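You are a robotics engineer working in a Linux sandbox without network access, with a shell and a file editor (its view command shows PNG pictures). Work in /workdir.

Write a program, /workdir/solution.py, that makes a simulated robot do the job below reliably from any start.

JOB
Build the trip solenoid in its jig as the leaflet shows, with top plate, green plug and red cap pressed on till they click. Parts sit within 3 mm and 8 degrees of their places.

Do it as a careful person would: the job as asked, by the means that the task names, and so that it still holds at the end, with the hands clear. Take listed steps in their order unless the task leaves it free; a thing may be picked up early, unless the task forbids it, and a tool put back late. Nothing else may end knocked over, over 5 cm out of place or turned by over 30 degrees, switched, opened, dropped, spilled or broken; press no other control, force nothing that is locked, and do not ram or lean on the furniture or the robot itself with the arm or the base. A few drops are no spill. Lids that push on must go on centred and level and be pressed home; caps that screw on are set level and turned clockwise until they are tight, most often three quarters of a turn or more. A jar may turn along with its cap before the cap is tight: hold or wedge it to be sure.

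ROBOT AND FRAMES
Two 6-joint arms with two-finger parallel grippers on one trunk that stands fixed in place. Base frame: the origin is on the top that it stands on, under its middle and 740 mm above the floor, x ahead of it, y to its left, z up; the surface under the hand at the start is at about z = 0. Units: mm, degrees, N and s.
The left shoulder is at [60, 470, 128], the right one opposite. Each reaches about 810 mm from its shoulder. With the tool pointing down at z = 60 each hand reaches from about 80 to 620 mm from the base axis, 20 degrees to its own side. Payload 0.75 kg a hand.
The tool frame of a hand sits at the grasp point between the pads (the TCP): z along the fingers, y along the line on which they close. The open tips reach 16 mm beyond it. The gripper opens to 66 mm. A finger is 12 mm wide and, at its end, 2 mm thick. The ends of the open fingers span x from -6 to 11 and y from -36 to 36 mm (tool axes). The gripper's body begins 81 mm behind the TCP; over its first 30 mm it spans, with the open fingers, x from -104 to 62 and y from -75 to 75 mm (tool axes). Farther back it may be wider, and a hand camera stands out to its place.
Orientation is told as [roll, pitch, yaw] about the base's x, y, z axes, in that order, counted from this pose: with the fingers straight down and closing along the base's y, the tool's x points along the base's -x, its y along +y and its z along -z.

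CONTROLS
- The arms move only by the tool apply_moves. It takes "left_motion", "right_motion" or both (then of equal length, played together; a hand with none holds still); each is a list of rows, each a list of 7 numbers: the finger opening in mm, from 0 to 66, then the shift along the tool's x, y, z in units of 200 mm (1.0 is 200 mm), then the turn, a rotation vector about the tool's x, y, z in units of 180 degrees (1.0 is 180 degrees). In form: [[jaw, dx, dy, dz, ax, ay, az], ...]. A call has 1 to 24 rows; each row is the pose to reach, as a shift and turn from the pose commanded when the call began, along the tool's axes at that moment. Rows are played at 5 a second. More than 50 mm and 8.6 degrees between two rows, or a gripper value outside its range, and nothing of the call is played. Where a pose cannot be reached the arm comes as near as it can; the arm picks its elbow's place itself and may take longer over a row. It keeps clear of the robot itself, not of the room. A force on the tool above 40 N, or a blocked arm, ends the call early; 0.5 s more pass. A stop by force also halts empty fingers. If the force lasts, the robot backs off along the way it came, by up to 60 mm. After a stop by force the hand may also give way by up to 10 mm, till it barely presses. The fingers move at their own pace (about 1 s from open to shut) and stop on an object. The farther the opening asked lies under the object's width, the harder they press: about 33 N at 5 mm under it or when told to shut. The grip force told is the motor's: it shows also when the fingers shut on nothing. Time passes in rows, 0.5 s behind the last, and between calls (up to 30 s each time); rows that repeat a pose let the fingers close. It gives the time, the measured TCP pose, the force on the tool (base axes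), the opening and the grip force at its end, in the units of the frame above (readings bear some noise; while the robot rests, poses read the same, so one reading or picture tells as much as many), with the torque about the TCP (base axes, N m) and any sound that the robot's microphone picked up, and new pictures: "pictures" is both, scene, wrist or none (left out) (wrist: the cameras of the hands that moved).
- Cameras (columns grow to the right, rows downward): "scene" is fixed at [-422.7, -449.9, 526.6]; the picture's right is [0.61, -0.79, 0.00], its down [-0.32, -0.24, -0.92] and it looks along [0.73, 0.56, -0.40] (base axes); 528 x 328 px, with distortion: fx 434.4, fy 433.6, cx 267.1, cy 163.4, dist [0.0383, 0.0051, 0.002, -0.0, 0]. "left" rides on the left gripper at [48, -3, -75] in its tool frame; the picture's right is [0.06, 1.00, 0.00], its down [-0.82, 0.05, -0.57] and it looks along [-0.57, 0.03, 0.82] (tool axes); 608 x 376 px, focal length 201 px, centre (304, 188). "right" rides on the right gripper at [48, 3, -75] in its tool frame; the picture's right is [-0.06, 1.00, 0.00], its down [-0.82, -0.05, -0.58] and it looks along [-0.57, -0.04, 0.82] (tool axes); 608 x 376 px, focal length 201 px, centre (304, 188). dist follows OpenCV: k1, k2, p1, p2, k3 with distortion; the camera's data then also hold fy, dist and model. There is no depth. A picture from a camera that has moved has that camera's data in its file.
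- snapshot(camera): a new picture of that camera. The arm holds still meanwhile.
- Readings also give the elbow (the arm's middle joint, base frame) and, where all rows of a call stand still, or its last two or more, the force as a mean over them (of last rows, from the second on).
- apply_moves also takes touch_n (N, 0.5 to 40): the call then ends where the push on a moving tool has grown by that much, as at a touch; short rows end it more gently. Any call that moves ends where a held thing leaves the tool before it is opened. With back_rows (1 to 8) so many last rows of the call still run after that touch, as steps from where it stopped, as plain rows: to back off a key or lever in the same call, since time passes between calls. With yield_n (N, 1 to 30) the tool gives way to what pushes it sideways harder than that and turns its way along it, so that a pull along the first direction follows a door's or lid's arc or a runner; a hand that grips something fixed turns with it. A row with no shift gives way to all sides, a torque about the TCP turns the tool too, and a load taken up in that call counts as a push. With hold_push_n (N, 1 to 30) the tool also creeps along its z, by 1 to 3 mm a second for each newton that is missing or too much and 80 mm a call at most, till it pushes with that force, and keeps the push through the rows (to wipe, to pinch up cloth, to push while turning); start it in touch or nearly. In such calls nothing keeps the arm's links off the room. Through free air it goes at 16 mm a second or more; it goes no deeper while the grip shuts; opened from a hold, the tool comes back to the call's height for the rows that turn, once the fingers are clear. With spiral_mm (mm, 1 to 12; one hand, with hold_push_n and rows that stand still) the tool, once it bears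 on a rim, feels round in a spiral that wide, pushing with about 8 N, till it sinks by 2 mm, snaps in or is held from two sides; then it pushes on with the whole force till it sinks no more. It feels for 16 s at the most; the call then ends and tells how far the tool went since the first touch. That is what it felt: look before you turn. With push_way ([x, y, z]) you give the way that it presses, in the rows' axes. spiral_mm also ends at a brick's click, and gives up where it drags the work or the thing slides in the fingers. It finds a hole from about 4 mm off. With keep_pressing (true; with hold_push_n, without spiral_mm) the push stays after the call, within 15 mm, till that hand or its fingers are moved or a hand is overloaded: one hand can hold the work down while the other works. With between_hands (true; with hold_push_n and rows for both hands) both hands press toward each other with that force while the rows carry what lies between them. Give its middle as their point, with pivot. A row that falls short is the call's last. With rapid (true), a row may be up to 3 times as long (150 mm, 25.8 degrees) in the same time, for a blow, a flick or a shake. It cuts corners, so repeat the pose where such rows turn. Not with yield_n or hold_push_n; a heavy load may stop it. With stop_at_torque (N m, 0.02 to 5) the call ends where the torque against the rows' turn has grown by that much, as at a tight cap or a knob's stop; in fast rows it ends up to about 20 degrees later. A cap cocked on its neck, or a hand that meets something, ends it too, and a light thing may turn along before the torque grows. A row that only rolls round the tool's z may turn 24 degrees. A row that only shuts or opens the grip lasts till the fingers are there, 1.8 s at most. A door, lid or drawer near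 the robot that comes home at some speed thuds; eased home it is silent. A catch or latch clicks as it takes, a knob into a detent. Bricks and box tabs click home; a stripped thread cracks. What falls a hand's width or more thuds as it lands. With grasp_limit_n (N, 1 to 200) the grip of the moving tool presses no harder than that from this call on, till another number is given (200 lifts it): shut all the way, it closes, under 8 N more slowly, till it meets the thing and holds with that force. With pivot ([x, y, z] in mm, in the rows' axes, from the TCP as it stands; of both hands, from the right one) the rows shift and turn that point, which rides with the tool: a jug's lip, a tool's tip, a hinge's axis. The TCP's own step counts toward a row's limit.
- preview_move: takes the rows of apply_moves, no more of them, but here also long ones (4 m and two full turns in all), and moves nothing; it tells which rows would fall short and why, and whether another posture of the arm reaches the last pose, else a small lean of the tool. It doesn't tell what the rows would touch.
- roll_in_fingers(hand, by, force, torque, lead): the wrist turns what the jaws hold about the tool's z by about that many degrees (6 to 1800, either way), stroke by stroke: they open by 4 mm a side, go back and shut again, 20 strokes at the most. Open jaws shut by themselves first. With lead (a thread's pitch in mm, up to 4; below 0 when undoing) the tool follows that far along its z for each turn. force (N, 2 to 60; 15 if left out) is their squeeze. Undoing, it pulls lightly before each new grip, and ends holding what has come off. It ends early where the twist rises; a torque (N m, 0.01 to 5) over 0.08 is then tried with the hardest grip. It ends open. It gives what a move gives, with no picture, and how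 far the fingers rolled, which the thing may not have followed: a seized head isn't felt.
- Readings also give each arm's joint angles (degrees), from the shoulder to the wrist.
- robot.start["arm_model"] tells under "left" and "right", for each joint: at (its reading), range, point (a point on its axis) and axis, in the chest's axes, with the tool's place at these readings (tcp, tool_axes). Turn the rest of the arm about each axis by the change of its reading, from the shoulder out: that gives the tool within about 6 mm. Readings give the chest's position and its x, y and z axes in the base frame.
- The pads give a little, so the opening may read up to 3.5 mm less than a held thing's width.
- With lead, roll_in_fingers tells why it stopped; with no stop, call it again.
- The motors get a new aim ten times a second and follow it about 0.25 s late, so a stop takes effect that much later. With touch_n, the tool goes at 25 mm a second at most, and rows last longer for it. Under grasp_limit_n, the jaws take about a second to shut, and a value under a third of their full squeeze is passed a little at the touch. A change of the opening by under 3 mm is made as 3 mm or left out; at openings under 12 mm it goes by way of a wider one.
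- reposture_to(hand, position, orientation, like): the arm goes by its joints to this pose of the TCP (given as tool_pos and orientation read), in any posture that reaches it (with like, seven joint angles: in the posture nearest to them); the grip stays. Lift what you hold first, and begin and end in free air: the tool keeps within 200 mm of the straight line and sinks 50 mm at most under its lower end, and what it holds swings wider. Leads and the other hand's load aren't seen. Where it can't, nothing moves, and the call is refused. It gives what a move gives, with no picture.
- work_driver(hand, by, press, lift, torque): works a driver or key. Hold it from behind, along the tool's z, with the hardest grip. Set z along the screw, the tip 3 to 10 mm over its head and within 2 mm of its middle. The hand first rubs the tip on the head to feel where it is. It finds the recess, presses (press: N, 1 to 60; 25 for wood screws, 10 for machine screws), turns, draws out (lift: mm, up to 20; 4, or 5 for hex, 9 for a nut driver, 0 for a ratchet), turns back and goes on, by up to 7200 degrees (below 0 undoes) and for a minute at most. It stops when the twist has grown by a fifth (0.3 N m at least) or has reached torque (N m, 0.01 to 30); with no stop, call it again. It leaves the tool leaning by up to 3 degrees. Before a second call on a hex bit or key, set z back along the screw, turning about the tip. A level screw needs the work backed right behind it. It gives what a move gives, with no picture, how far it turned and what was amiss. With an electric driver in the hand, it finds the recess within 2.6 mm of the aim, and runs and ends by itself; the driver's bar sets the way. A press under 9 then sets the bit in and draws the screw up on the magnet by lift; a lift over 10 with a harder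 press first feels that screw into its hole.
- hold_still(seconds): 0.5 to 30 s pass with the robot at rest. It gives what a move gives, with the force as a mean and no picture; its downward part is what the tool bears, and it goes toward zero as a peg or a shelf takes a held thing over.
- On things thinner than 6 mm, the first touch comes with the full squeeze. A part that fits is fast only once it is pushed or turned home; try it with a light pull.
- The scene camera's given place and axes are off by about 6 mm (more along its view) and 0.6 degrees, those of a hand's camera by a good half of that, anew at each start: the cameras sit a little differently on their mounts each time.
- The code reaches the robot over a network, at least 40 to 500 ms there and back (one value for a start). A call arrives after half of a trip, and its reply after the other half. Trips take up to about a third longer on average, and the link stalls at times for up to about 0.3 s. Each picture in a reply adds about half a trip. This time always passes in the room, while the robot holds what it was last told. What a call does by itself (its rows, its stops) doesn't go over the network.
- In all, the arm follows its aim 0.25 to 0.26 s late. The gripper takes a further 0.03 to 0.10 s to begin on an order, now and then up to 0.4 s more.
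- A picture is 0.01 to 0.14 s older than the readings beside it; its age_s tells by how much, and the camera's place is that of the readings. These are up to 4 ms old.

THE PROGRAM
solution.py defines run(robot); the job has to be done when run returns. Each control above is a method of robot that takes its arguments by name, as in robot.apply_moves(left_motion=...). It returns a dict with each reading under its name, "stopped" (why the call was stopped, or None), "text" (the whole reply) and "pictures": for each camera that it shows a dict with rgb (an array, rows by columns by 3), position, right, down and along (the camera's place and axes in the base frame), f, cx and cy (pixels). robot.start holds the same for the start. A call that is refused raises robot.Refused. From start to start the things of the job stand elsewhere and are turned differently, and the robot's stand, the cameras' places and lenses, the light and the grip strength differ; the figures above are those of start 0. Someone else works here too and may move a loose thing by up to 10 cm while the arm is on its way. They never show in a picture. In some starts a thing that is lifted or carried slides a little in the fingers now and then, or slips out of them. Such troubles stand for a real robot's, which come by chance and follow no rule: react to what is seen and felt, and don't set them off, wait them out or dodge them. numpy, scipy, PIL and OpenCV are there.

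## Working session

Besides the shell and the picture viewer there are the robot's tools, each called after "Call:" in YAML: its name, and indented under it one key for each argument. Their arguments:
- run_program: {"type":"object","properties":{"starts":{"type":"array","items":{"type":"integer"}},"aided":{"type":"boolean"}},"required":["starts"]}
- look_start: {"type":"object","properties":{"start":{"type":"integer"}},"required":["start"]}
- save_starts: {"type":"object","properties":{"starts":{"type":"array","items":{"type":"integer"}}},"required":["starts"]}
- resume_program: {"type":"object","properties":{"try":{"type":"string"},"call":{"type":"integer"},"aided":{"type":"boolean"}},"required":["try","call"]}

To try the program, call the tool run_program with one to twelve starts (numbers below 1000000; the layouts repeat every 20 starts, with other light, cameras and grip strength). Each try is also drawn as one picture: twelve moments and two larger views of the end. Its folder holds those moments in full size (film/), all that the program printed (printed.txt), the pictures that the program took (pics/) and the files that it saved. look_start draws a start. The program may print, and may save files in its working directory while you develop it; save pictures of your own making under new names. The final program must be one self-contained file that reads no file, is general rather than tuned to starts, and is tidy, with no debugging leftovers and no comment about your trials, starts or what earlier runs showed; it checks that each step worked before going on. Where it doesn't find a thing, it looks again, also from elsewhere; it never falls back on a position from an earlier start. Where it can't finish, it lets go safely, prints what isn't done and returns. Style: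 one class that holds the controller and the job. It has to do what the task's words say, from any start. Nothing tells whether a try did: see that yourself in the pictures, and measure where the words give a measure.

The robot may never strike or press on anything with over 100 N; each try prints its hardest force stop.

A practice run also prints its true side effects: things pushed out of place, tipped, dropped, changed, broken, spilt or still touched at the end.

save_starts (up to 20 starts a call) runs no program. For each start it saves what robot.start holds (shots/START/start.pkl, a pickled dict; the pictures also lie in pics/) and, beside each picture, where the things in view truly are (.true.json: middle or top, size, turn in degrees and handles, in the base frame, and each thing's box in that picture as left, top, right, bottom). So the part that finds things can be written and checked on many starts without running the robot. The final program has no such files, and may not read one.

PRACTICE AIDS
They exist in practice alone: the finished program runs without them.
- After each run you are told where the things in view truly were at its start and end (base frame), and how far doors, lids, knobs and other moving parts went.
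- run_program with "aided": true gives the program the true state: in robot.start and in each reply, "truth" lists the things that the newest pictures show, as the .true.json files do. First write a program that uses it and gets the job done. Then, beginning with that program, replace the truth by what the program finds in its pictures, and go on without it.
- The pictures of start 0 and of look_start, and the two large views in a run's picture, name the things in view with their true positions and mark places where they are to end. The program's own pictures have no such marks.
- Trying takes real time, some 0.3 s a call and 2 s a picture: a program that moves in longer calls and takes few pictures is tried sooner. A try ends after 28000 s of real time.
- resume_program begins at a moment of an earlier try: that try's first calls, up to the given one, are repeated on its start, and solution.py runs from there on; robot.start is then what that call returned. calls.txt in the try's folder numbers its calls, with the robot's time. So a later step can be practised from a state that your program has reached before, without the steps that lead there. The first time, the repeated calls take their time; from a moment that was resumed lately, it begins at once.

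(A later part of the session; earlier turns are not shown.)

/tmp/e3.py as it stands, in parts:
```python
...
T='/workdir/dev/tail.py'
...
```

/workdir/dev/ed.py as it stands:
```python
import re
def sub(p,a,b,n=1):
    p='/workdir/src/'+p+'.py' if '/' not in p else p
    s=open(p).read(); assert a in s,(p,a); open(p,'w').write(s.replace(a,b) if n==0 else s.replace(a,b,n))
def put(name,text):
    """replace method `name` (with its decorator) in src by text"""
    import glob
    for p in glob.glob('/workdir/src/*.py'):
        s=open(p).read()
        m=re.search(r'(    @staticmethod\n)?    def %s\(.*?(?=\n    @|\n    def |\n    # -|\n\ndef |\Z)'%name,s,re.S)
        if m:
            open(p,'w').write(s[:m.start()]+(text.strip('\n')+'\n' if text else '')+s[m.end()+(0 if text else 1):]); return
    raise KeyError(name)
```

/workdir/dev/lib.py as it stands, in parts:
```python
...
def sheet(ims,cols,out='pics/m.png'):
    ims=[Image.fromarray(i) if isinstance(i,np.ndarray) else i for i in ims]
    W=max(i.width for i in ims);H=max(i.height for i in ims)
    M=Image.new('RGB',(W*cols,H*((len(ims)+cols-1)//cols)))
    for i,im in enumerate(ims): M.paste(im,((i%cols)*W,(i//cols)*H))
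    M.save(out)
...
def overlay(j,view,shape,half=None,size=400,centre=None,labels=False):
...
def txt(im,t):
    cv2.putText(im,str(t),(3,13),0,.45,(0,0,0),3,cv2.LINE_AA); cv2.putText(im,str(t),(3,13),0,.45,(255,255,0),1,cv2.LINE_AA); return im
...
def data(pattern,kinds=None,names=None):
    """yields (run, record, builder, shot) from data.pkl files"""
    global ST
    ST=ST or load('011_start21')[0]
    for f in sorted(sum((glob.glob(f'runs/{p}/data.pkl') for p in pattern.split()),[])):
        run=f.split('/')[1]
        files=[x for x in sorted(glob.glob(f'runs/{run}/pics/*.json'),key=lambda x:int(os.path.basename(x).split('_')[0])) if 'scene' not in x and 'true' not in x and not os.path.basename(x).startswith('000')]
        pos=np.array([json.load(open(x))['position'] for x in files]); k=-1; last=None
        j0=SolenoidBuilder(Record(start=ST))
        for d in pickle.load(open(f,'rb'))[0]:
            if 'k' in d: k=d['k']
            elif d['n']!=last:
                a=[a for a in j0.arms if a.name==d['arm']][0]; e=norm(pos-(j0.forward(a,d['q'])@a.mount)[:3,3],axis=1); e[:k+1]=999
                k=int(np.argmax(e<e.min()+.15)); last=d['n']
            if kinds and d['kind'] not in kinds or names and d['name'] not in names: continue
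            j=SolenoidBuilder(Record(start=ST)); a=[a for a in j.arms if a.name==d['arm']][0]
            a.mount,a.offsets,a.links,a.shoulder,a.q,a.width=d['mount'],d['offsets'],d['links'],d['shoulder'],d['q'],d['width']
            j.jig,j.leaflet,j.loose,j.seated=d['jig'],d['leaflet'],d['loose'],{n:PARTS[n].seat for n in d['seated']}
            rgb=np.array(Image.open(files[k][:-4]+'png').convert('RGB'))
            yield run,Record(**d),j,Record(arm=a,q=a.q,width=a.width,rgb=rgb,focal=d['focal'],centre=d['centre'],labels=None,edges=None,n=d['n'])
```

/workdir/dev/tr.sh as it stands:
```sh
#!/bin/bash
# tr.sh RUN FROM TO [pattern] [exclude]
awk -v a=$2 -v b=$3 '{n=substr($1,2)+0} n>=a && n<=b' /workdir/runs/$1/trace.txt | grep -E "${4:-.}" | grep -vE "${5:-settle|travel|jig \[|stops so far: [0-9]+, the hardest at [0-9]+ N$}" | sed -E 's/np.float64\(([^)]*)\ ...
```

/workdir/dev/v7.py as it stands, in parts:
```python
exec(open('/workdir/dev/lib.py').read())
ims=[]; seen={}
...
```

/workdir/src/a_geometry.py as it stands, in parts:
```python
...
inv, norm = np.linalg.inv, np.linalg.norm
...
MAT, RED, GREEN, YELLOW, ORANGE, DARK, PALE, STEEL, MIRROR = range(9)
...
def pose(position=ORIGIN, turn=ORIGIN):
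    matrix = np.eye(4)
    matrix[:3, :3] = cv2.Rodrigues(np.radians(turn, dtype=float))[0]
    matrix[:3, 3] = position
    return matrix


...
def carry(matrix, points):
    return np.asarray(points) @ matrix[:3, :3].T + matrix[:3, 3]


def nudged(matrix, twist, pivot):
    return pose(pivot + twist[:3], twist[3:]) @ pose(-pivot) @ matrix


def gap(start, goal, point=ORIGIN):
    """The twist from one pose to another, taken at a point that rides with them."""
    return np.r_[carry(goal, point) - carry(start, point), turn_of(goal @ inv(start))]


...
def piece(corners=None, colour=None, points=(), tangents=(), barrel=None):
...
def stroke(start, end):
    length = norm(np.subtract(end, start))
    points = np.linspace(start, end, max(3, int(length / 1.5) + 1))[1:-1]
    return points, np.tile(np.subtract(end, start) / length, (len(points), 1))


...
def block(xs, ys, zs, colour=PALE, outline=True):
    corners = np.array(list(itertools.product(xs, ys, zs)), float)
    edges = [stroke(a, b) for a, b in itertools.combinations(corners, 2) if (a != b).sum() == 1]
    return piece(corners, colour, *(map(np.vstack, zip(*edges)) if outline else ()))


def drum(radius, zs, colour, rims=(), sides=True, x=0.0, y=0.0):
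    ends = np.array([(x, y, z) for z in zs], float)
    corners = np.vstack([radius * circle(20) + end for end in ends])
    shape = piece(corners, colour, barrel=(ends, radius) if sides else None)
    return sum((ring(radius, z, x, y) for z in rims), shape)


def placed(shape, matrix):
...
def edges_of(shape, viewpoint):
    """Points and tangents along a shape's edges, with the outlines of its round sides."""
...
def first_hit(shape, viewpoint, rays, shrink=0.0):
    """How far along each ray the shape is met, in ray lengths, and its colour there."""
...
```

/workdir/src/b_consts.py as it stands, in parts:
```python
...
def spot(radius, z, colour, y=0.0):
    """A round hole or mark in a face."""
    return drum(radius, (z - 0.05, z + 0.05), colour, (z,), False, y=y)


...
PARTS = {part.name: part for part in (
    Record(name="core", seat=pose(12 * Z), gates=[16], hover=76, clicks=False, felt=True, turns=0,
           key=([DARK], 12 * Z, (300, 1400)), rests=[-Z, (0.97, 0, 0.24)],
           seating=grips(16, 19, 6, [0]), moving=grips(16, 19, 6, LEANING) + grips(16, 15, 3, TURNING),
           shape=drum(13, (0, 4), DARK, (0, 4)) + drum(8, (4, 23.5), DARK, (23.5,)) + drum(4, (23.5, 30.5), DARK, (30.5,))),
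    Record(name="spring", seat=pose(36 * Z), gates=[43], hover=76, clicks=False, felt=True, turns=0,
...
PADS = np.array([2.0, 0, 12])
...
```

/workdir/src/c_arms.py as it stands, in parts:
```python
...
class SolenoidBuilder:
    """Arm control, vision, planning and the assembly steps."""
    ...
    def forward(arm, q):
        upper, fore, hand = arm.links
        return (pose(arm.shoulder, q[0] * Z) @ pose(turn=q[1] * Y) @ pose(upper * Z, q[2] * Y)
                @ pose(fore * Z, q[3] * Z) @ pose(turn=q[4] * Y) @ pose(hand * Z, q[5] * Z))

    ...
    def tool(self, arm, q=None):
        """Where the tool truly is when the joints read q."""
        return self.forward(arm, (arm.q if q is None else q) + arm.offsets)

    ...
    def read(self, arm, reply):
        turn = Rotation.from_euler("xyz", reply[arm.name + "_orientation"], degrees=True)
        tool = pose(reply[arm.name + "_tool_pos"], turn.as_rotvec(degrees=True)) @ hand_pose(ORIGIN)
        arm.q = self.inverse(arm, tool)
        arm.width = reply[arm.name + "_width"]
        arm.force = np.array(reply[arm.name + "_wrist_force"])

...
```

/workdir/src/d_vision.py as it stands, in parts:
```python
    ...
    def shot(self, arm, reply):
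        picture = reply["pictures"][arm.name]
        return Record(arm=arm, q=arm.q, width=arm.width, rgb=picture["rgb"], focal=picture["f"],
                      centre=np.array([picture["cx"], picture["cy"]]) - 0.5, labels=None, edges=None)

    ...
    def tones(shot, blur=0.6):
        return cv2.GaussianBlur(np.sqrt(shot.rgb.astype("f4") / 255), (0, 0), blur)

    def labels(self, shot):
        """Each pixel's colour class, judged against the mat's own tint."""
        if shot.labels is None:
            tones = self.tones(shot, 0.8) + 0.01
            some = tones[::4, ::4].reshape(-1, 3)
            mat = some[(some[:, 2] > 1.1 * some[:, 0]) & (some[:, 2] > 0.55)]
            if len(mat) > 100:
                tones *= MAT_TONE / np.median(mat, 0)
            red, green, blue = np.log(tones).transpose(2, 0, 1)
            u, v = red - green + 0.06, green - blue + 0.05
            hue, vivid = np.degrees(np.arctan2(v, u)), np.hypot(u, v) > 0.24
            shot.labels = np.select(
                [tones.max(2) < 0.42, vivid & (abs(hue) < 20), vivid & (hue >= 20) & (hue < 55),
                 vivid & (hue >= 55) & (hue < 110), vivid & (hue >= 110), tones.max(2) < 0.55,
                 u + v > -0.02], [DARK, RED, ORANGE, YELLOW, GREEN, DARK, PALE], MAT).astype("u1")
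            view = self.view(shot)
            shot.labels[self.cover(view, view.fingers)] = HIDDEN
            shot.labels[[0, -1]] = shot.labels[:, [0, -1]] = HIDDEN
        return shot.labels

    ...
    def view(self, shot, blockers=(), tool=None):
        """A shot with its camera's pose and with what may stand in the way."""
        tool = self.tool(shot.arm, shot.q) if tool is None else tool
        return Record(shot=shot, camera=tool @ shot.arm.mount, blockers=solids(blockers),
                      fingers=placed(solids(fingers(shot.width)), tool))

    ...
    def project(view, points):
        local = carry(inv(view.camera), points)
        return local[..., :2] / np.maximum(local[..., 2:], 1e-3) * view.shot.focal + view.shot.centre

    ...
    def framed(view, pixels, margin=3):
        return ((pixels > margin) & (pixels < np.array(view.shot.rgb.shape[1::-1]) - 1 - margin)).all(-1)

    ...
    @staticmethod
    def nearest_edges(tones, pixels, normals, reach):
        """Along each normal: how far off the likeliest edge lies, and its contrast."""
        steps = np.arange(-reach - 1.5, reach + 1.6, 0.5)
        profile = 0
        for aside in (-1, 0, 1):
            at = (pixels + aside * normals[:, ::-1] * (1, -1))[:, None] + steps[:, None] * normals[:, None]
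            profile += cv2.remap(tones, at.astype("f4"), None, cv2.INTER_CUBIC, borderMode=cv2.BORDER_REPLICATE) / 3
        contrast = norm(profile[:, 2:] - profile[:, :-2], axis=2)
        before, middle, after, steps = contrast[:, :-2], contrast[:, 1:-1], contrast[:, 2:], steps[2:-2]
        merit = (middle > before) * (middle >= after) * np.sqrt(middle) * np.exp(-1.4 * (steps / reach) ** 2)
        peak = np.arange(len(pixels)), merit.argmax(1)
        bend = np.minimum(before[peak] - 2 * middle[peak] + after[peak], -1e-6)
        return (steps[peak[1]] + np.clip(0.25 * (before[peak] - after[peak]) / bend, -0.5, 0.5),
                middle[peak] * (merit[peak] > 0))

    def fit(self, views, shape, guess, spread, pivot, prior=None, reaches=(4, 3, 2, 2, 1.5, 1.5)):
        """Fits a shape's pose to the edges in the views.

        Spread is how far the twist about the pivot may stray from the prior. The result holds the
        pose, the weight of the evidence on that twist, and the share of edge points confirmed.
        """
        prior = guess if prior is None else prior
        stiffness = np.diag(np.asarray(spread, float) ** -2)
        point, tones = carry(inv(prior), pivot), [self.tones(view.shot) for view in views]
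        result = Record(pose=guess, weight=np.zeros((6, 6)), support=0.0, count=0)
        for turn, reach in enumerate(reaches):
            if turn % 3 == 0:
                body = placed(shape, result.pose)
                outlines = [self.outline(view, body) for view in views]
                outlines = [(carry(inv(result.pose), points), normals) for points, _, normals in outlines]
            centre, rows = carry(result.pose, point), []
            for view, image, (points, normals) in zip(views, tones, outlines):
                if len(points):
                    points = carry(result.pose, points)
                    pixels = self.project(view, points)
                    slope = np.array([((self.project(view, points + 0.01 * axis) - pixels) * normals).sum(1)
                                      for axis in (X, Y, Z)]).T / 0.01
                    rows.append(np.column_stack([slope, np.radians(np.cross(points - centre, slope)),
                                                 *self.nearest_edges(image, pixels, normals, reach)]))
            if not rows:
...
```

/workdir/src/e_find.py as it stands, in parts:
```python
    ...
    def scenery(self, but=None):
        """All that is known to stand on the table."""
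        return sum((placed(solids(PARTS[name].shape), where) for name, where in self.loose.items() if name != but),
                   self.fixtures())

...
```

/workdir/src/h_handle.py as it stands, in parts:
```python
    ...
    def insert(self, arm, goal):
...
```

View /workdir/pics/m.png

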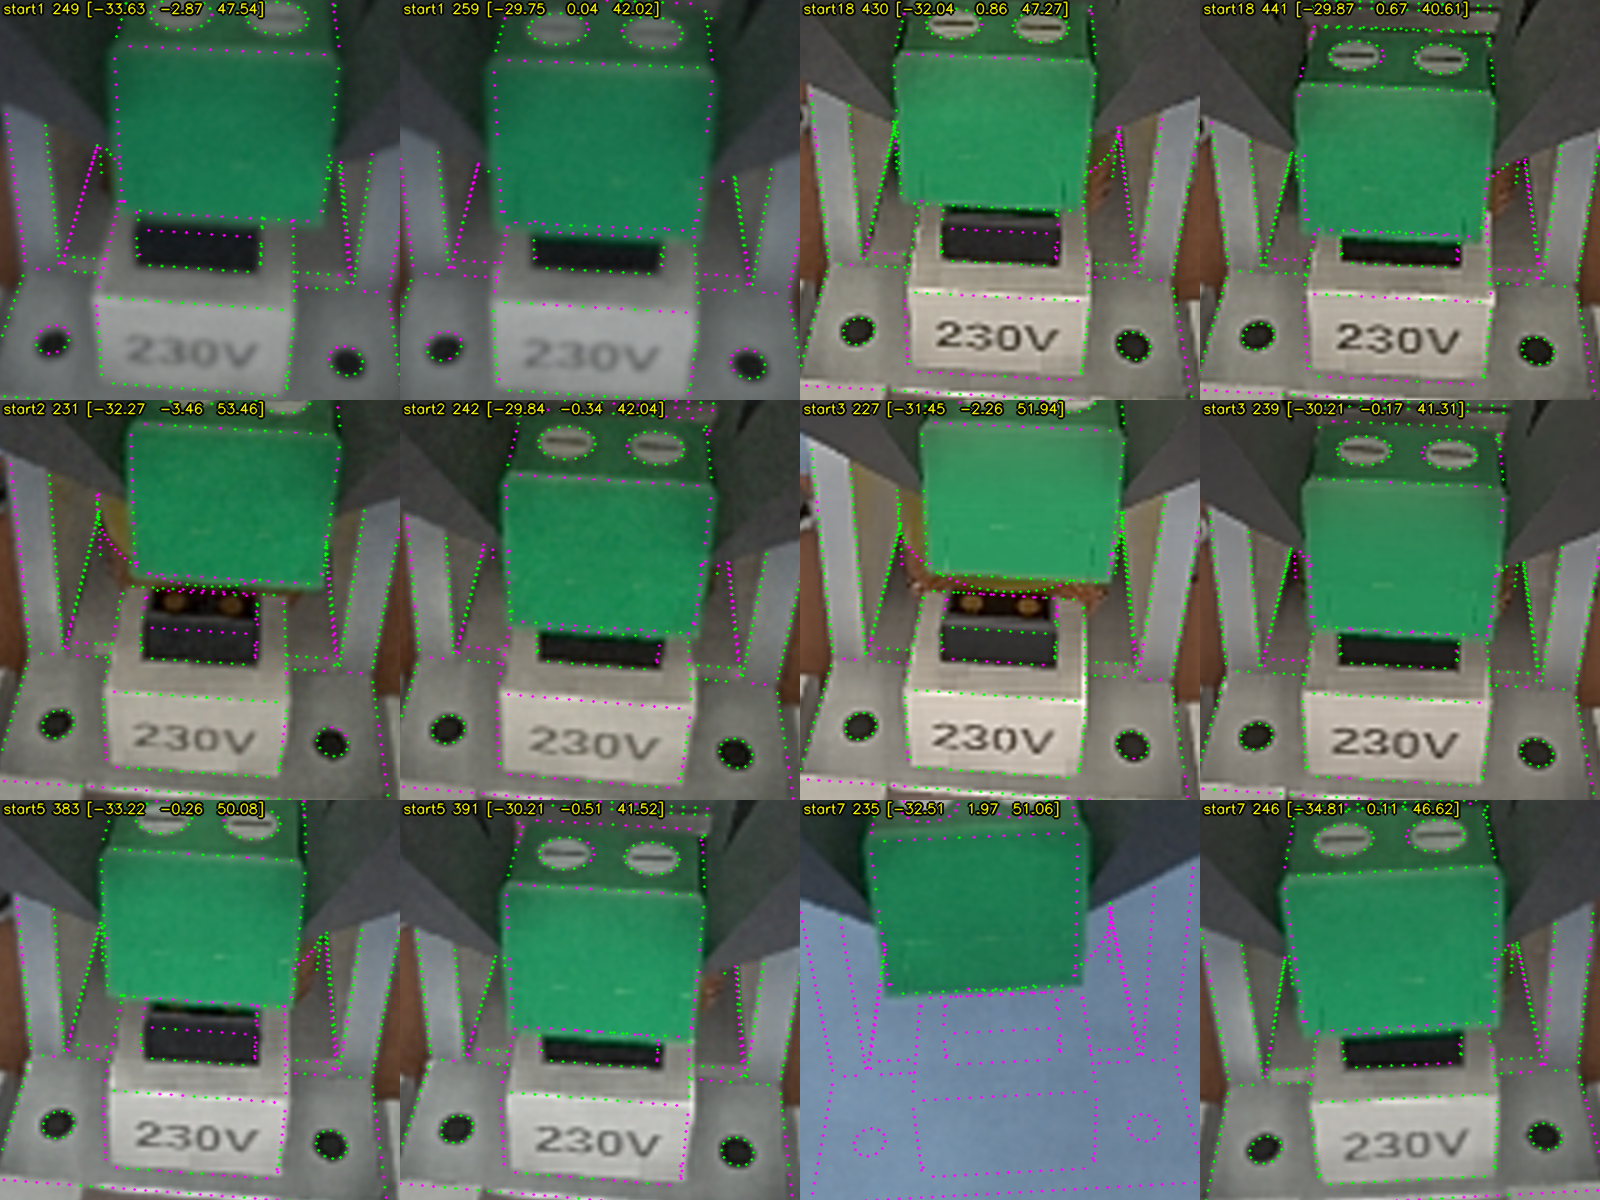

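```bash
cd /workdir; python - <<'E'
import sys; sys.path.insert(0,'/workdir/dev')
from ed import *
sub('/workdir/dev/lib.py',"            if 'k' in d: k=d['k']\n","""            if 'k' in d:
                a=[a for a in j0.arms if a.name==d['arm']][0]; P=(j0.forward(a,d['q'])@a.mount)[:3,3]
                while d['k']+skip+1<len(pos) and norm(pos[d['k']+skip]-P)>9: skip+=1
                k=d['k']+skip
""")
sub('/workdir/dev/lib.py',"k=-1; last=None","k=-1; last=None; skip=0")
E
cat > dev/refine.py <<'E'
exec(open('/workdir/dev/lib.py').read())
def visible(j,v,shape):
    eye=v.camera[:3,3]; P,T=edges_of(shape,eye); uv=j.project(v,P); al=j.project(v,P+.1*T)-uv
    s=j.framed(v,uv)&(norm(al,axis=1)>.01)
    s[s]=first_hit(shape,eye,P[s]-eye,.25)[0]>1
    s[s]=first_hit(v.blockers+v.fingers,eye,P[s]-eye,.1)[0]>1
    al=al[s]/norm(al[s],axis=1)[:,None]
    return s,P[s],uv[s],al[:,::-1]*(1,-1)
def refine(items,make,par,free,reaches=(3,2.5,2,2,1.5,1.5,1.5,1.5),sd=1.):
    """items: Record(j,v,pose,prior,spread)"""
    par={k:v+(0.0031*(1+i%5) if k in free else 0) for i,(k,v) in enumerate(par.items())}; p0=dict(par)
    for it in items: it.tones=it.j.tones(it.v.shot)
    for reach in reaches:
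        S=make(**par); D=[make(**{**par,k:par[k]+1e-4}) for k in free]
        H=np.eye(len(free))/sd**2; g=-np.array([par[k]-p0[k] for k in free])/sd**2; back=[]
        for it in items:
            j,v=it.j,it.v; s,P,uv,n=visible(j,v,placed(S,it.pose)); eye=carry(inv(it.pose),v.camera[:3,3])
            if len(P)<10: back.append(None); continue
            sl=np.array([((j.project(v,P+.01*a)-uv)*n).sum(1) for a in (X,Y,Z)]).T/.01
            c=it.pose[:3,3]; A=np.c_[sl,np.radians(np.cross(P-c,sl))]
            P0=next(iter(edges_of(S,eye)))
            B=np.array([(((next(iter(edges_of(d,eye)))-P0)[s]@it.pose[:3,:3].T)*sl).sum(1)/1e-4 for d in D]).reshape(len(D),len(P)).T
            off,con=j.nearest_edges(it.tones,uv,n,reach); w=np.clip((con-.012)/.05,0,1)/(1+(off/(.4*reach))**2)
            K=np.diag(np.asarray(it.spread,float)**-2); Hp=A.T@(A*w[:,None])+K; gp=A.T@(w*off)-K@gap(it.prior,it.pose); C=A.T@(B*w[:,None])
            H+=B.T@(B*w[:,None])-C.T@inv(Hp)@C; g+=B.T@(w*off)-C.T@inv(Hp)@gp; back.append((Hp,gp,C)); it.sup=np.mean((abs(off)<.7)&(con>.017))
        d=np.linalg.solve(H,g) if free else np.zeros(0)
        for k,x in zip(free,d): par[k]+=x
        for it,b in zip(items,back):
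            if b: it.pose=nudged(it.pose,np.linalg.solve(b[0],b[1]-b[2]@d),it.pose[:3,3])
    print({k:round(float(par[k]),2) for k in free},'sup',round(np.mean([getattr(it,'sup',0) for it in items]),3),'n',len(items),'dz',np.round(np.mean([(it.pose-it.prior)[2,3] for it in items]),2))
    return par
def items_of(name,pattern='021*',kinds=('track','hold'),limit=8):
    out=[]; cnt={}
    for run,d,j,s in data(pattern,list(kinds),[name]):
        cnt[run,d.kind]=cnt.get((run,d.kind),0)+1
        if cnt[run,d.kind]>limit: continue
        if d.kind=='track':
            if d.score<.3: continue
            pr=d.pose.copy(); pr[2,3]=d.level if d.level is not None else d.guess[2,3]
            out.append(Record(j=j,v=j.view(s,j.scenery(but=name)),pose=d.pose,prior=pr,spread=(4,4,.6,.15,.15,4),run=run,d=d))
        else:
            w=j.tool(s.arm)@d.pose; out.append(Record(j=j,v=j.view(s,j.scenery()),pose=w,prior=w,spread=(1,1,1,.3,.3,2),run=run,d=d))
    return out
def show(items,shape,cols=4,size=380,n=12,**k):
    sel=[items[i] for i in np.linspace(0,len(items)-1,min(n,len(items))).astype(int)]
    sheet([txt(overlay(it.j,it.v,placed(shape,it.pose),size=size,**k),f'{it.run[4:]} {it.d.n} {it.d.kind} {getattr(it,"sup",0):.2f}') for it in sel],cols)
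E
cat > dev/r1.py <<'E'
exec(open('/workdir/dev/refine.py').read())
def coil(hx,hy,hz,t0,t1,ty,tz,bore,rw,rt,f):
    return (block((-21, 21), (-21, 21), (0, f)) + block((-21, 21), (-21, 21), (48-f, 48))
           + drum(rw, (f, 15), ORANGE) + drum(rt, (15, 33), YELLOW, (15, 33)) + drum(rw, (33, 48-f), ORANGE)
           + spot(bore, 48, ORANGE) + spot(8.4, 0, ORANGE)
           + block((hx, -21), (-hy, hy), (0, hz)) + block((t0, t1), (-ty, ty), (hz, tz), DARK))
its=items_of('coil',limit=5)
par=dict(hx=-39,hy=12,hz=16,t0=-33.5,t1=-27,ty=7.75,tz=23,bore=8.4,rw=19,rt=19.2,f=3)
par=refine(its,coil,par,list(par))
ims=[]
its.sort(key=lambda it:-carry(inv(it.pose),it.v.camera[:3,3])[0]*-1)
for it in its[:48:4]: ims.append(txt(overlay(it.j,it.v,placed(coil(**par),it.pose),size=380,half=34,centre=it.j.project(it.v,carry(it.pose,(-30,0,16)))),f'{it.run[4:]} {it.d.n}'))
sheet(ims,4)
E
python dev/r1.py
```

```text
Traceback (most recent call last):
  File "/workdir/dev/r1.py", line 9, in <module>
    par=refine(its,coil,par,list(par))
  File "<string>", line 22, in refine
IndexError: boolean index did not match indexed array along axis 0; size of axis is 958 but size of corresponding boolean axis is 956
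```

View /workdir/pics/m.png

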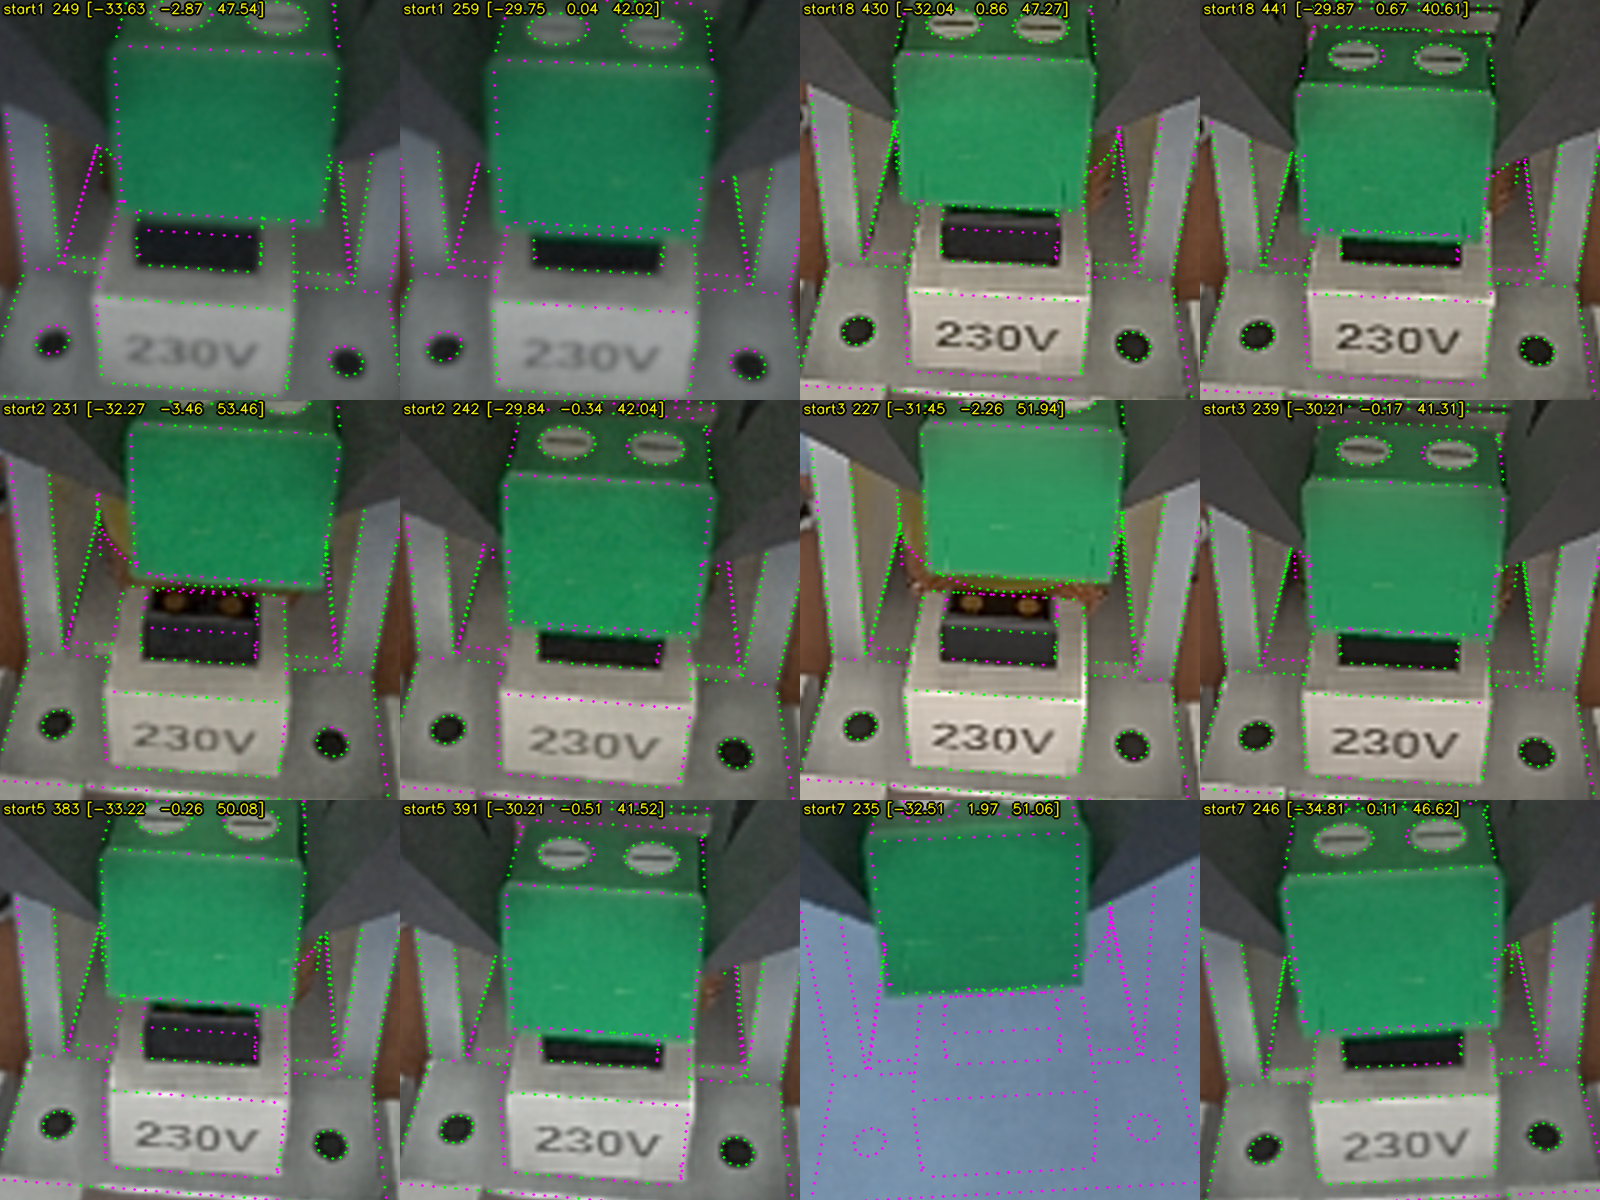

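```bash
cd /workdir; sed -i 's/int(length \/ 1.5) + 1))/round(length \/ 1.5 + 0.6)))/' src/a_geometry.py; grep -n "length / 1.5" src/a_geometry.py; rm pics/m.png; time python dev/r1.py
```

```text
87:    points = np.linspace(start, end, max(3, round(length / 1.5 + 0.6)))[1:-1]
{'hx': -38.66, 'hy': 11.88, 'hz': 16.43, 't0': -33.65, 't1': -26.81, 'ty': 7.88, 'tz': 21.85, 'bore': 8.3, 'rw': 19.0, 'rt': 19.14, 'f': 3.1} sup 0.852 n 48 dz 0.14
real	0m4.986s
user	0m4.999s
sys	0m0.204s
```

View /workdir/pics/m.png

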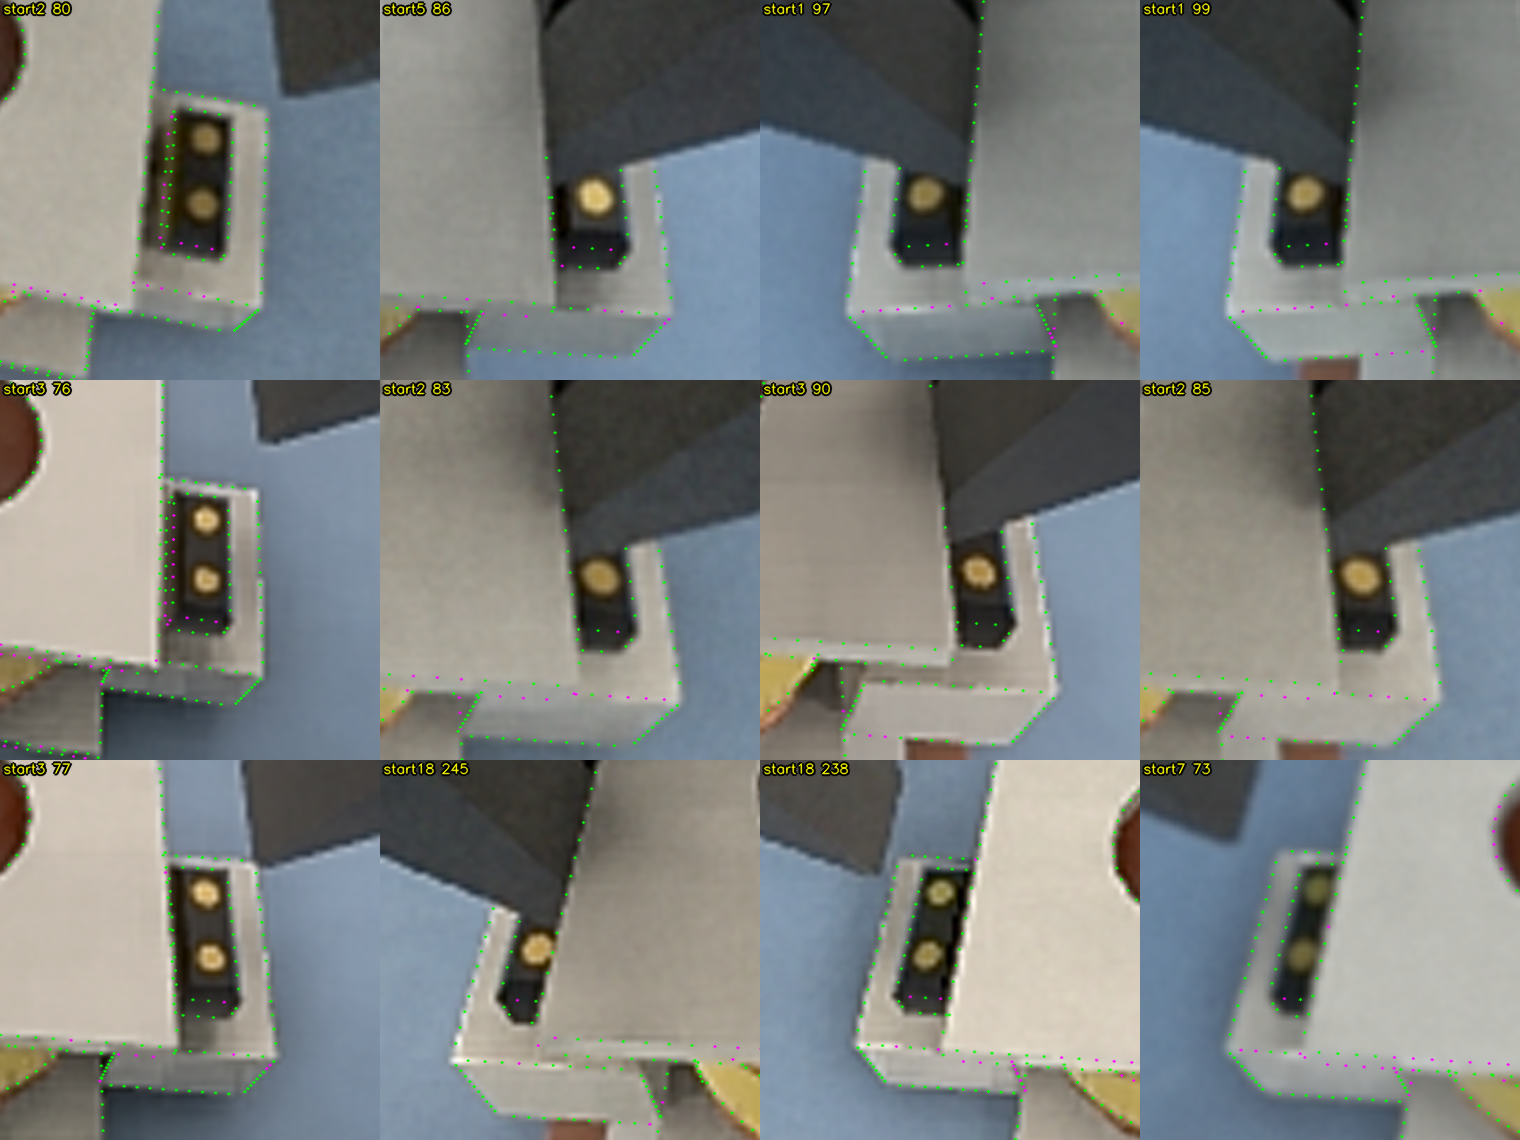

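```bash
cd /workdir; for s in 1 2 3 5 18; do echo start $s; a=$(grep "FEEL plug" runs/021_start$s/trace.txt | tr -d '[]' | awk '{print $1}'); b=$(grep "THREAD plug" runs/021_start$s/trace.txt | tr -d '[]' | awk '{print $1}'); W=110 dev/tr.sh 021_start$s $((a-6)) $a "descend|FEEL";  W=110 dev/tr.sh 021_start$s $((b-1)) $((b+9)) "descend|THREAD|lean|snap"; done
```

```text
start 1
[254] descend 43.7 to 35.1 short 5.7 xy [0.6 -0.96 0.35 -0.18 -0.14] F [0.5 -2.6 0.3]
[258] FEEL plug [-1.17 0.06 1.88]
[335] descend 42.6 to 34.8 short 1.8 xy [0.88 -0.42 0.63 0.33 -0.01] F [2. -3.9 -1.3]
[335] THREAD plug 38 at 34.8 calls 77
[336] descend 36.5 to 29.3 short 4.4 xy [1.24 0.01 0.96 0.9 0.22] F [0.1 2.7 -1.1]
[337] descend 33.7 to 26.3 short 6.6 xy [1.88 -1.49 0.98 1.01 0.03] F [1.7 -4.1 2.7]
[338] TEXT heard: snap
[338] lean 10 moved [-1.47 0.27 -1.73] F [3.2 3.5 13.7] w 21.1
start 2
[234] descend 42.8 to 33.3 short 5.5 xy [0.59 -0.66 -0.41 -0.11 0.16] F [0.7 -4.6 2. ]
[240] FEEL plug [-0.78 0.02 1.43]
[270] descend 41.6 to 32.7 short -0.6 xy [1.94 0.3 1.69 -0.04 0.05] F [2.2 0.4 -5.3]
[270] THREAD plug 38 at 32.5 calls 30
[271] descend 32.2 to 27.2 short 3.6 xy [1.73 -0.05 1.5 0.06 -0.13] F [1. -0.1 0.1]
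[272] descend 30.9 to 24.2 short 6.5 xy [1.77 -0.39 1.42 0.17 0.02] F [-0.8 -0.7 4.3]
[273] TEXT heard: snap
[273] lean 10 moved [-1.93 0.9 -1.56] F [5.9 -3.1 16.5] w 21.1
start 3
[231] descend 42.6 to 33.5 short 5.8 xy [0.67 -1.13 -0.02 0.03 0.06] F [0.6 -3.4 -0.8]
[237] FEEL plug [-1.19 0.04 1.95]
[249] descend 40.4 to 32.9 short 0.2 xy [1.19 0.66 0.81 -0.08 0.16] F [1.1 0.6 -3.3]
[249] THREAD plug 38 at 33.2 calls 12
[250] descend 33.1 to 27.4 short 3.6 xy [1.41 -0.23 0.98 0.22 -0.26] F [-1.7 1.7 -0.9]
[251] descend 31.0 to 24.4 short 6.9 xy [1.98 -0.95 0.71 0.11 -0.18] F [3. -7.5 5.3]
[252] TEXT heard: snap
[252] lean 10 moved [-2.56 0.57 -1.61] F [7.8 -9. 16.4] w 20.8
start 5
[385] descend 43.8 to 33.8 short 6.5 xy [1.14 -1.19 -0.12 0.08 0.15] F [-0.4 1.6 -0.3]
[390] FEEL plug [-1.53 0.16 2.86]
[411] descend 41.4 to 33.3 short 0.5 xy [1.36 0.6 0.92 -0.06 -0.06] F [1.7 1.6 -4.4]
[411] THREAD plug 38 at 33.6 calls 21
[412] descend 33.8 to 27.8 short 3.9 xy [1.66 0.94 0.93 0.14 0.14] F [0.1 -0.4 0.6]
[413] descend 31.7 to 24.8 short 6.8 xy [2.33 -0.41 0.83 0.04 0. ] F [0.1 3.4 2.8]
[414] lean 10 moved [-1.74 0.89 -0.39] F [5.2 0.4 14.5] w 21.3
[415] TEXT heard: snap
[415] lean 13 moved [-1.47 -0. -1.28] F [9.1 -8. 21. ] w 21.3
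start 18
[434] descend 44.5 to 34.3 short 6.4 xy [0.76 -0.54 -0.33 -0.06 -0.06] F [-0.3 3.1 1. ]
[440] FEEL plug [-1.68 0.11 2.88]
[475] descend 42.2 to 34.1 short 0.7 xy [0.54 0.52 0.49 0.03 0.13] F [-0.9 5.7 -4.2]
[475] THREAD plug 38 at 33.7 calls 35
[476] descend 34.8 to 28.6 short 3.5 xy [1.64 -1.12 0.48 0.12 -0.05] F [3.5 -7. 1.1]
[477] descend 32.2 to 25.6 short 6.4 xy [1.91 -1.07 0.58 0.12 0.08] F [0.6 -2.1 2.6]
[478] TEXT heard: snap
[478] lean 10 moved [-2.59 0.34 -1.51] F [5.6 -1.2 14.8] w 20.8
```

```bash
cd /workdir; for r in 020_start0 020_start6 020_start18 021_start1 021_start2 021_start3 021_start5 021_start7 021_start18; do echo -n "$r: "; grep -A1 "heard: snap" runs/$r/trace.txt | grep lean | tr -s ' ' | sed -E 's/.*lean ([0-9]+) moved.*F (.*) w.*/\1 \2/' | paste -sd'|'; done; W=120 dev/tr.sh 021_start7 180 205 "lean|snap"; W=120 dev/tr.sh 021_start7 300 2000 "lean|THREAD|FEEL|PLAN" | head -30;  W=200 dev/tr.sh 021_start5 88 240 "descend|THREAD|feed|hold" | awk 'NR<22'
```

```text
020_start0: 19 [ 0.2 -0.7 20.8]|10 [ 5.4 -4.3 16.1]|13 [-2.3 4.3 13.6]
020_start6: 10 [ 4. -7.9 18.1]|13 [ 9.2 13.6 22.3]|13 [-0.3 3.9 12.7]
020_start18: 19 [-2.2 2.5 20.2]|10 [ 6.3 -0.9 15. ]
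021_start1: 19 [ 3.2 7.9 22.1]|10 [ 3.2 3.5 13.7]|10 [-2.4 -3.8 11.6]
021_start2: 22 [ 2.7 9.6 22.2]|10 [ 5.9 -3.1 16.5]|13 [-0.6 -2.7 17.3]
021_start3: 13 [ 6.1 -10.1 21.3]|10 [ 7.8 -9. 16.4]|13 [ 0.5 -1.1 16.7]
021_start5: 16 [ 0.7 -1.2 18.7]|13 [ 9.1 -8. 21. ]|25 [ 2.4 -2.5 21.1]
021_start7: 16 [ 2.6 -4. 18.4]
021_start18: 22 [ 1.7 -3. 23.2]|10 [ 5.6 -1.2 14.8]|13 [ 6.1 -9.7 22.1]
[200] lean 10 moved [-0.14 -0.11 -1.08] F [2.8 -3.8 13.5] w 25.5
[201] lean 13 moved [-0.15 -0.06 -0.09] F [-0.6 1.4 16.8] w 25.5
[202] TEXT heard: snap
[202] lean 16 moved [-0.25 0.39 -1.08] F [2.6 -4. 18.4] w 25.5
[316] FEEL plug [1.71 -0.03 -2.81]
[486] PLAN plug right seats cost 4.4 tilt 25
[502] FEEL plug [2.56 -0.04 -4.14]
[671] PLAN plug right seats cost 4.4 tilt 25
[686] FEEL plug [2.04 -0.04 -3.18]
[876] PLAN plug right seats cost 4.4 tilt 25
[893] FEEL plug [2.44 -0.03 -3.8 ]
[1032] THREAD plug 38 at 35.6 calls 139
[1034] lean 10 moved [-1.08 -0.51 -0.05] F [5.1 -1.2 17.3] w 21.3
[1035] lean 13 moved [-0.41 -0.05 -0.15] F [11. 18.1 23.7] w 21.3
[1036] lean 16 moved [-0.49 -0.2 0.18] F [5.6 -5.5 22.5] w 21.3
[1037] lean 19 moved [-1.2 -0.26 -0.87] F [9.7 8. 27.7] w 21.3
[1038] lean SETBACK the right arm was stopped: stopped in row 3 (right hand): the force on the tool passed its limit at 
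[1049] PLAN plug right seats cost 4.4 tilt 25
[1069] FEEL plug [2.98 -0.04 -4.91]
[1266] PLAN plug right seats cost 4.4 tilt 25
[1291] PLAN plug right seats cost 4.4 tilt 25
[1314] FEEL plug [3.19 -0.09 -5.24]
[1523] PLAN plug right seats cost 4.4 tilt 25
[1551] PLAN plug right seats cost 4.4 tilt 25
[1579] PLAN plug right seats cost 4.4 tilt 25
[1606] PLAN plug right seats cost 4.4 tilt 25
[1631] PLAN plug right seats cost 4.4 tilt 25
[1649] FEEL plug [2. -0.06 -3.25]
[89] hold w38.8 [1.12 -0.07 46.2 ] axis [0.32 0.08] d [0.01 -0.01 -0.01 0.01 -0.03] sup 0.84/357 slid 0.85 [0.09 -0.05 0.11 -0.05] truth@89 [291, 99, 101] z[77, 125] tilt0 yaw-91.0
[90] descend 77.5 to 68.6 short -0.9 xy [-0.5 -0.45 0.83 0.52 -0.04] F [-2.6 3.2 -6.9]
[90] THREAD coil 73 at 67.1 calls 2
[91] feed 55 at 56.2 calls 1 [-1.17 -0.01 0.14 0.01 -0.04] F [2.5 -6.7 0. ]
[97] hold w38.8 [1.08 -0.06 46.21] axis [0.36 0.08] d [-0.04 0.02 0.02 -0.04 0.14] sup 0.86/324 slid 0.87 [0.03 -0.02 0.04 0.08] truth@97 [292, 100, 79] z[54, 103] tilt1 yaw-90.0
[98] descend 55.2 to 47.0 short 1.7 xy [0.49 -0.16 0.11 0.02 0.03] F [2.2 -4.6 -3. ]
[98] THREAD coil 52 at 48.7 calls 7
[100] descend 47.3 to 37.7 short 9.6 xy [-1.16 -2.7 -0.68 -0.47 -0.03] F [-0.9 2.4 0.2]
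[105] hold w38.4 [1.21 0.23 43.88] axis [0.05 0.04] d [0.13 0.29 -2.34 0.31 1. ] sup 0.32/327 slid 0.44 [0.13 -2.34 0.31 1. ] SLID truth@105 [292, 99, 76] z[48, 103] tilt6 yaw-90.0
[111] descend 50.6 to 43.1 short 3.2 xy [0.01 -1.38 0.69 -1.26 0.01] F [-2.1 0.6 -7.6]
[112] descend 46.3 to 40.1 short 1.8 xy [-0.06 -1.34 1.09 -1.17 -0.09] F [5.9 -13. -0.9]
[112] THREAD coil 47 at 41.1 calls 12
[112] feed 39 at 41.1 calls 14 [-0.06 -1.34 1.09 -1.17 -0.09] F [5.9 -13. -0.9]
[118] hold w38.4 [1.22 0.3 43.88] axis [0.07 0. ] d [0.01 0.07 -0. -0.02 0.09] sup 0.51/288 slid 0.54 [-0.66 0.27 0.31 -0.65] truth@118 [291, 100, 64] z[37, 91] tilt4 yaw-89.0
[122] descend 41.5 to 32.2 short 2.9 xy [-0.56 -0.95 1.21 -0.89 -0.1 ] F [-4. 1.1 -5.7]
[123] descend 35.1 to 29.2 short 3.1 xy [0.14 -1.14 1.41 -0.89 -0.1 ] F [0. -2. -5.2]
[123] THREAD coil 36 at 31.1 calls 11
[125] descend 28.3 to 21.3 short 6.8 xy [0.05 -0.91 -0.41 -0.03 -0.01] F [0. -2.6 1.5]
[131] hold w38.4 [0.53 0.22 43.94] axis [0.01 -0. ] d [-0.69 -0.08 0.06 0.06 -0.01] sup 0.57/273 slid 0.58 [-0.33 0.05 0.45 0.18] truth@131 [292, 100, 54] z[28, 80] tilt3 yaw-89.0
[137] descend 32.5 to 23.2 short 2.6 xy [-0.27 -0.36 0.12 -0.22 0.22] F [1.2 -7.4 -2.8]
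[137] THREAD coil 27 at 24.5 calls 12
```

```bash
cd /workdir; cat > dev/g1.py <<'E'
exec(open('/workdir/dev/lib.py').read())
import re
def feels(run):
    return [(int(m[1]),m[2]) for m in re.finditer(r'\[(\d+)\] +FEEL (\w+)',open(f'runs/{run}/trace.txt').read())]
def felt(pattern,names):
    """(run, d, j, shot, true pose) for hold shots of the grasp that was felt"""
    for run in sorted(x.split('/')[1] for p in pattern.split() for x in glob.glob(f'runs/{p}')):
        D=list(data(run,['hold'],names)); done=set()
        for n,name in feels(run):
            if name not in names or name in done: continue
            done.add(name)
            after=[x for x in D if x[1].name==name and x[1].n>n][:1]; before=[x for x in D if x[1].name==name and x[1].n<n][-2:]
            if after:
                for x in before+after: yield (*x,after[0][1].pose)
if __name__=='__main__':
  ne=SolenoidBuilder.nearest_edges
  L=list(felt('021*',['core','cap','plunger','plug','spring']))
  for gam in (.5,1,2.2):
    def nearest_edges(tones,pixels,normals,reach):
        steps = np.arange(-reach - 1.5, reach + 1.6, 0.5); profile=0
        for aside in (-1, 0, 1):
            at = (pixels + aside * normals[:, ::-1] * (1, -1))[:, None] + steps[:, None] * normals[:, None]
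            profile += cv2.remap(tones, at.astype("f4"), None, cv2.INTER_CUBIC, borderMode=cv2.BORDER_REPLICATE) / 3
        profile=profile*.5/gam*(np.maximum(profile.mean((1,2),keepdims=True),1e-4))**(.5/gam-1)
        contrast = norm(profile[:, 2:] - profile[:, :-2], axis=2)
        before, middle, after, steps = contrast[:, :-2], contrast[:, 1:-1], contrast[:, 2:], steps[2:-2]
        merit = (middle > before) * (middle >= after) * np.sqrt(middle) * np.exp(-1.4 * (steps / reach) ** 2)
        peak = np.arange(len(pixels)), merit.argmax(1)
        bend = np.minimum(before[peak] - 2 * middle[peak] + after[peak], -1e-6)
        return (steps[peak[1]] + np.clip(0.25 * (before[peak] - after[peak]) / bend, -0.5, 0.5), middle[peak] * (merit[peak] > 0))
    SolenoidBuilder.nearest_edges=staticmethod(nearest_edges)
    SolenoidBuilder.tones=staticmethod(lambda shot,blur=.6: cv2.GaussianBlur((shot.rgb.astype('f4')/255)**gam,(0,0),blur))
    R={}
    for run,d,j,s,T in L:
        v=j.view(s,placed(j.scenery(),inv(j.tool(s.arm))),np.eye(4))
        f=j.fit([v],PARTS[d.name].shape,T,(4,1,4,.1,.1,1),PADS,reaches=(2,2,1.5,1.5,1.5,1.5))
        R.setdefault(d.name,{}).setdefault(run,[]).append((gap(T,f.pose)[2],f.support))
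    print('gamma',gam)
    for n,r in R.items(): print('  ',n,np.array([np.mean(x,0)[0] for x in r.values()]),'sup',np.mean([np.mean(x,0)[1] for x in r.values()]).round(3))
E
python dev/g1.py
```

```text
gamma 0.5
   core [1.58 1.24 2.18 0.78 0.89 1.85] sup 0.762
   spring [2.8  3.88 3.85 3.13 1.34 2.87] sup 0.683
   plunger [1.58 2.14 0.9  1.9  1.75 3.42] sup 0.771
   plug [-3.58 -2.54 -3.1  -2.7  -2.62 -3.23] sup 0.742
   cap [1.46 1.6  1.76 1.09 1.36] sup 0.811
gamma 1
   core [1.   1.   1.43 0.42 0.42 1.06] sup 0.752
   spring [2.72 3.97 3.79 2.32 1.32 2.88] sup 0.667
   plunger [1.41 2.02 0.68 1.82 1.59 2.81] sup 0.775
   plug [-3.51 -2.55 -2.9  -2.79 -2.53 -3.24] sup 0.74
   cap [1.17 1.38 1.34 0.87 1.13] sup 0.828
gamma 2.2
   core [-0.17  0.53  0.38 -0.16 -0.22 -0.34] sup 0.689
   spring [2.96 4.02 3.47 2.87 1.2  3.01] sup 0.67
   plunger [1.16 1.72 0.56 1.7  1.13 1.91] sup 0.766
   plug [-3.12 -2.44 -2.56 -2.73 -2.24 -3.03] sup 0.709
   cap [0.85 1.31 1.09 0.81 1.04] sup 0.78
```

```bash
cd /workdir; python - <<'E'
import sys; sys.path.insert(0,'/workdir/dev')
from ed import *
sub('d_vision','''    def nearest_edges(tones, pixels, normals, reach):''','''    def nearest_edges(image, pixels, normals, reach):''')
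sub('d_vision','''cv2.remap(tones, at.astype("f4")''','''cv2.remap(image, at.astype("f4")''')
sub('d_vision','''        contrast = norm(profile[:, 2:] - profile[:, :-2], axis=2)
''','''        contrast = norm(profile[:, 2:] - profile[:, :-2], axis=2) / np.sqrt(4 * profile.mean((1, 2))[:, None] + 0.02)
''')
sub('d_vision','''        point, tones = carry(inv(prior), pivot), [self.tones(view.shot) for view in views]''','''        point, images = carry(inv(prior), pivot), [self.smoothed(view.shot) for view in views]''')
sub('d_vision','in zip(views, tones, outlines)','in zip(views, images, outlines)')
put('tones','''
    @staticmethod
    def smoothed(shot):
        return cv2.GaussianBlur(shot.rgb.astype("f4") / 255, (0, 0), 0.6)

    @staticmethod
    def tones(shot):
        return cv2.GaussianBlur(np.sqrt(shot.rgb.astype("f4") / 255), (0, 0), 0.8)
''')
sub('d_vision','self.tones(shot, 0.8)','self.tones(shot)',0)
for f in ('lib','tail','refine'):
    s=open(f'/workdir/dev/{f}.py').read().replace('j.tones(','j.smoothed('); open(f'/workdir/dev/{f}.py','w').write(s)
E
cat > dev/r2.py <<'E'
exec(open('/workdir/dev/refine.py').read())
exec(open('/workdir/dev/g1.py').read().split("if __name__")[0].split('\n',1)[1])
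def felt_items(name,pattern='021*'):
    out=[]
    for run,d,j,s,T in felt(pattern,[name]):
        w=j.tool(s.arm)@T
        if name=='plug':
            si=carry(w,11*Z)-j.view(s).camera[:3,3]; w=pose(si*1.8/-si[2]*-1)@w
        out.append(Record(j=j,v=j.view(s,j.scenery()),pose=w,prior=w,spread=(1,1,.12,.3,.3,2),run=run,d=d))
    return out
if __name__=='__main__' and len(sys.argv)>1:
    its=felt_items(sys.argv[1]); S=PARTS[sys.argv[1]].shape
    ims=[]
    for it in its[::3]+its[2::3]:
        ims.append(txt(overlay(it.j,it.v,placed(S,it.pose),size=260),f'{it.run[4:]} {it.d.n}'))
    for it in its[::3]:
        ims.append(overlay(it.j,it.v,piece(),size=260,half=25,centre=it.j.project(it.v,carry(it.pose,8*Z))))
    sheet(ims,6)
E
python dev/r2.py spring
```

```text
(no output)
```

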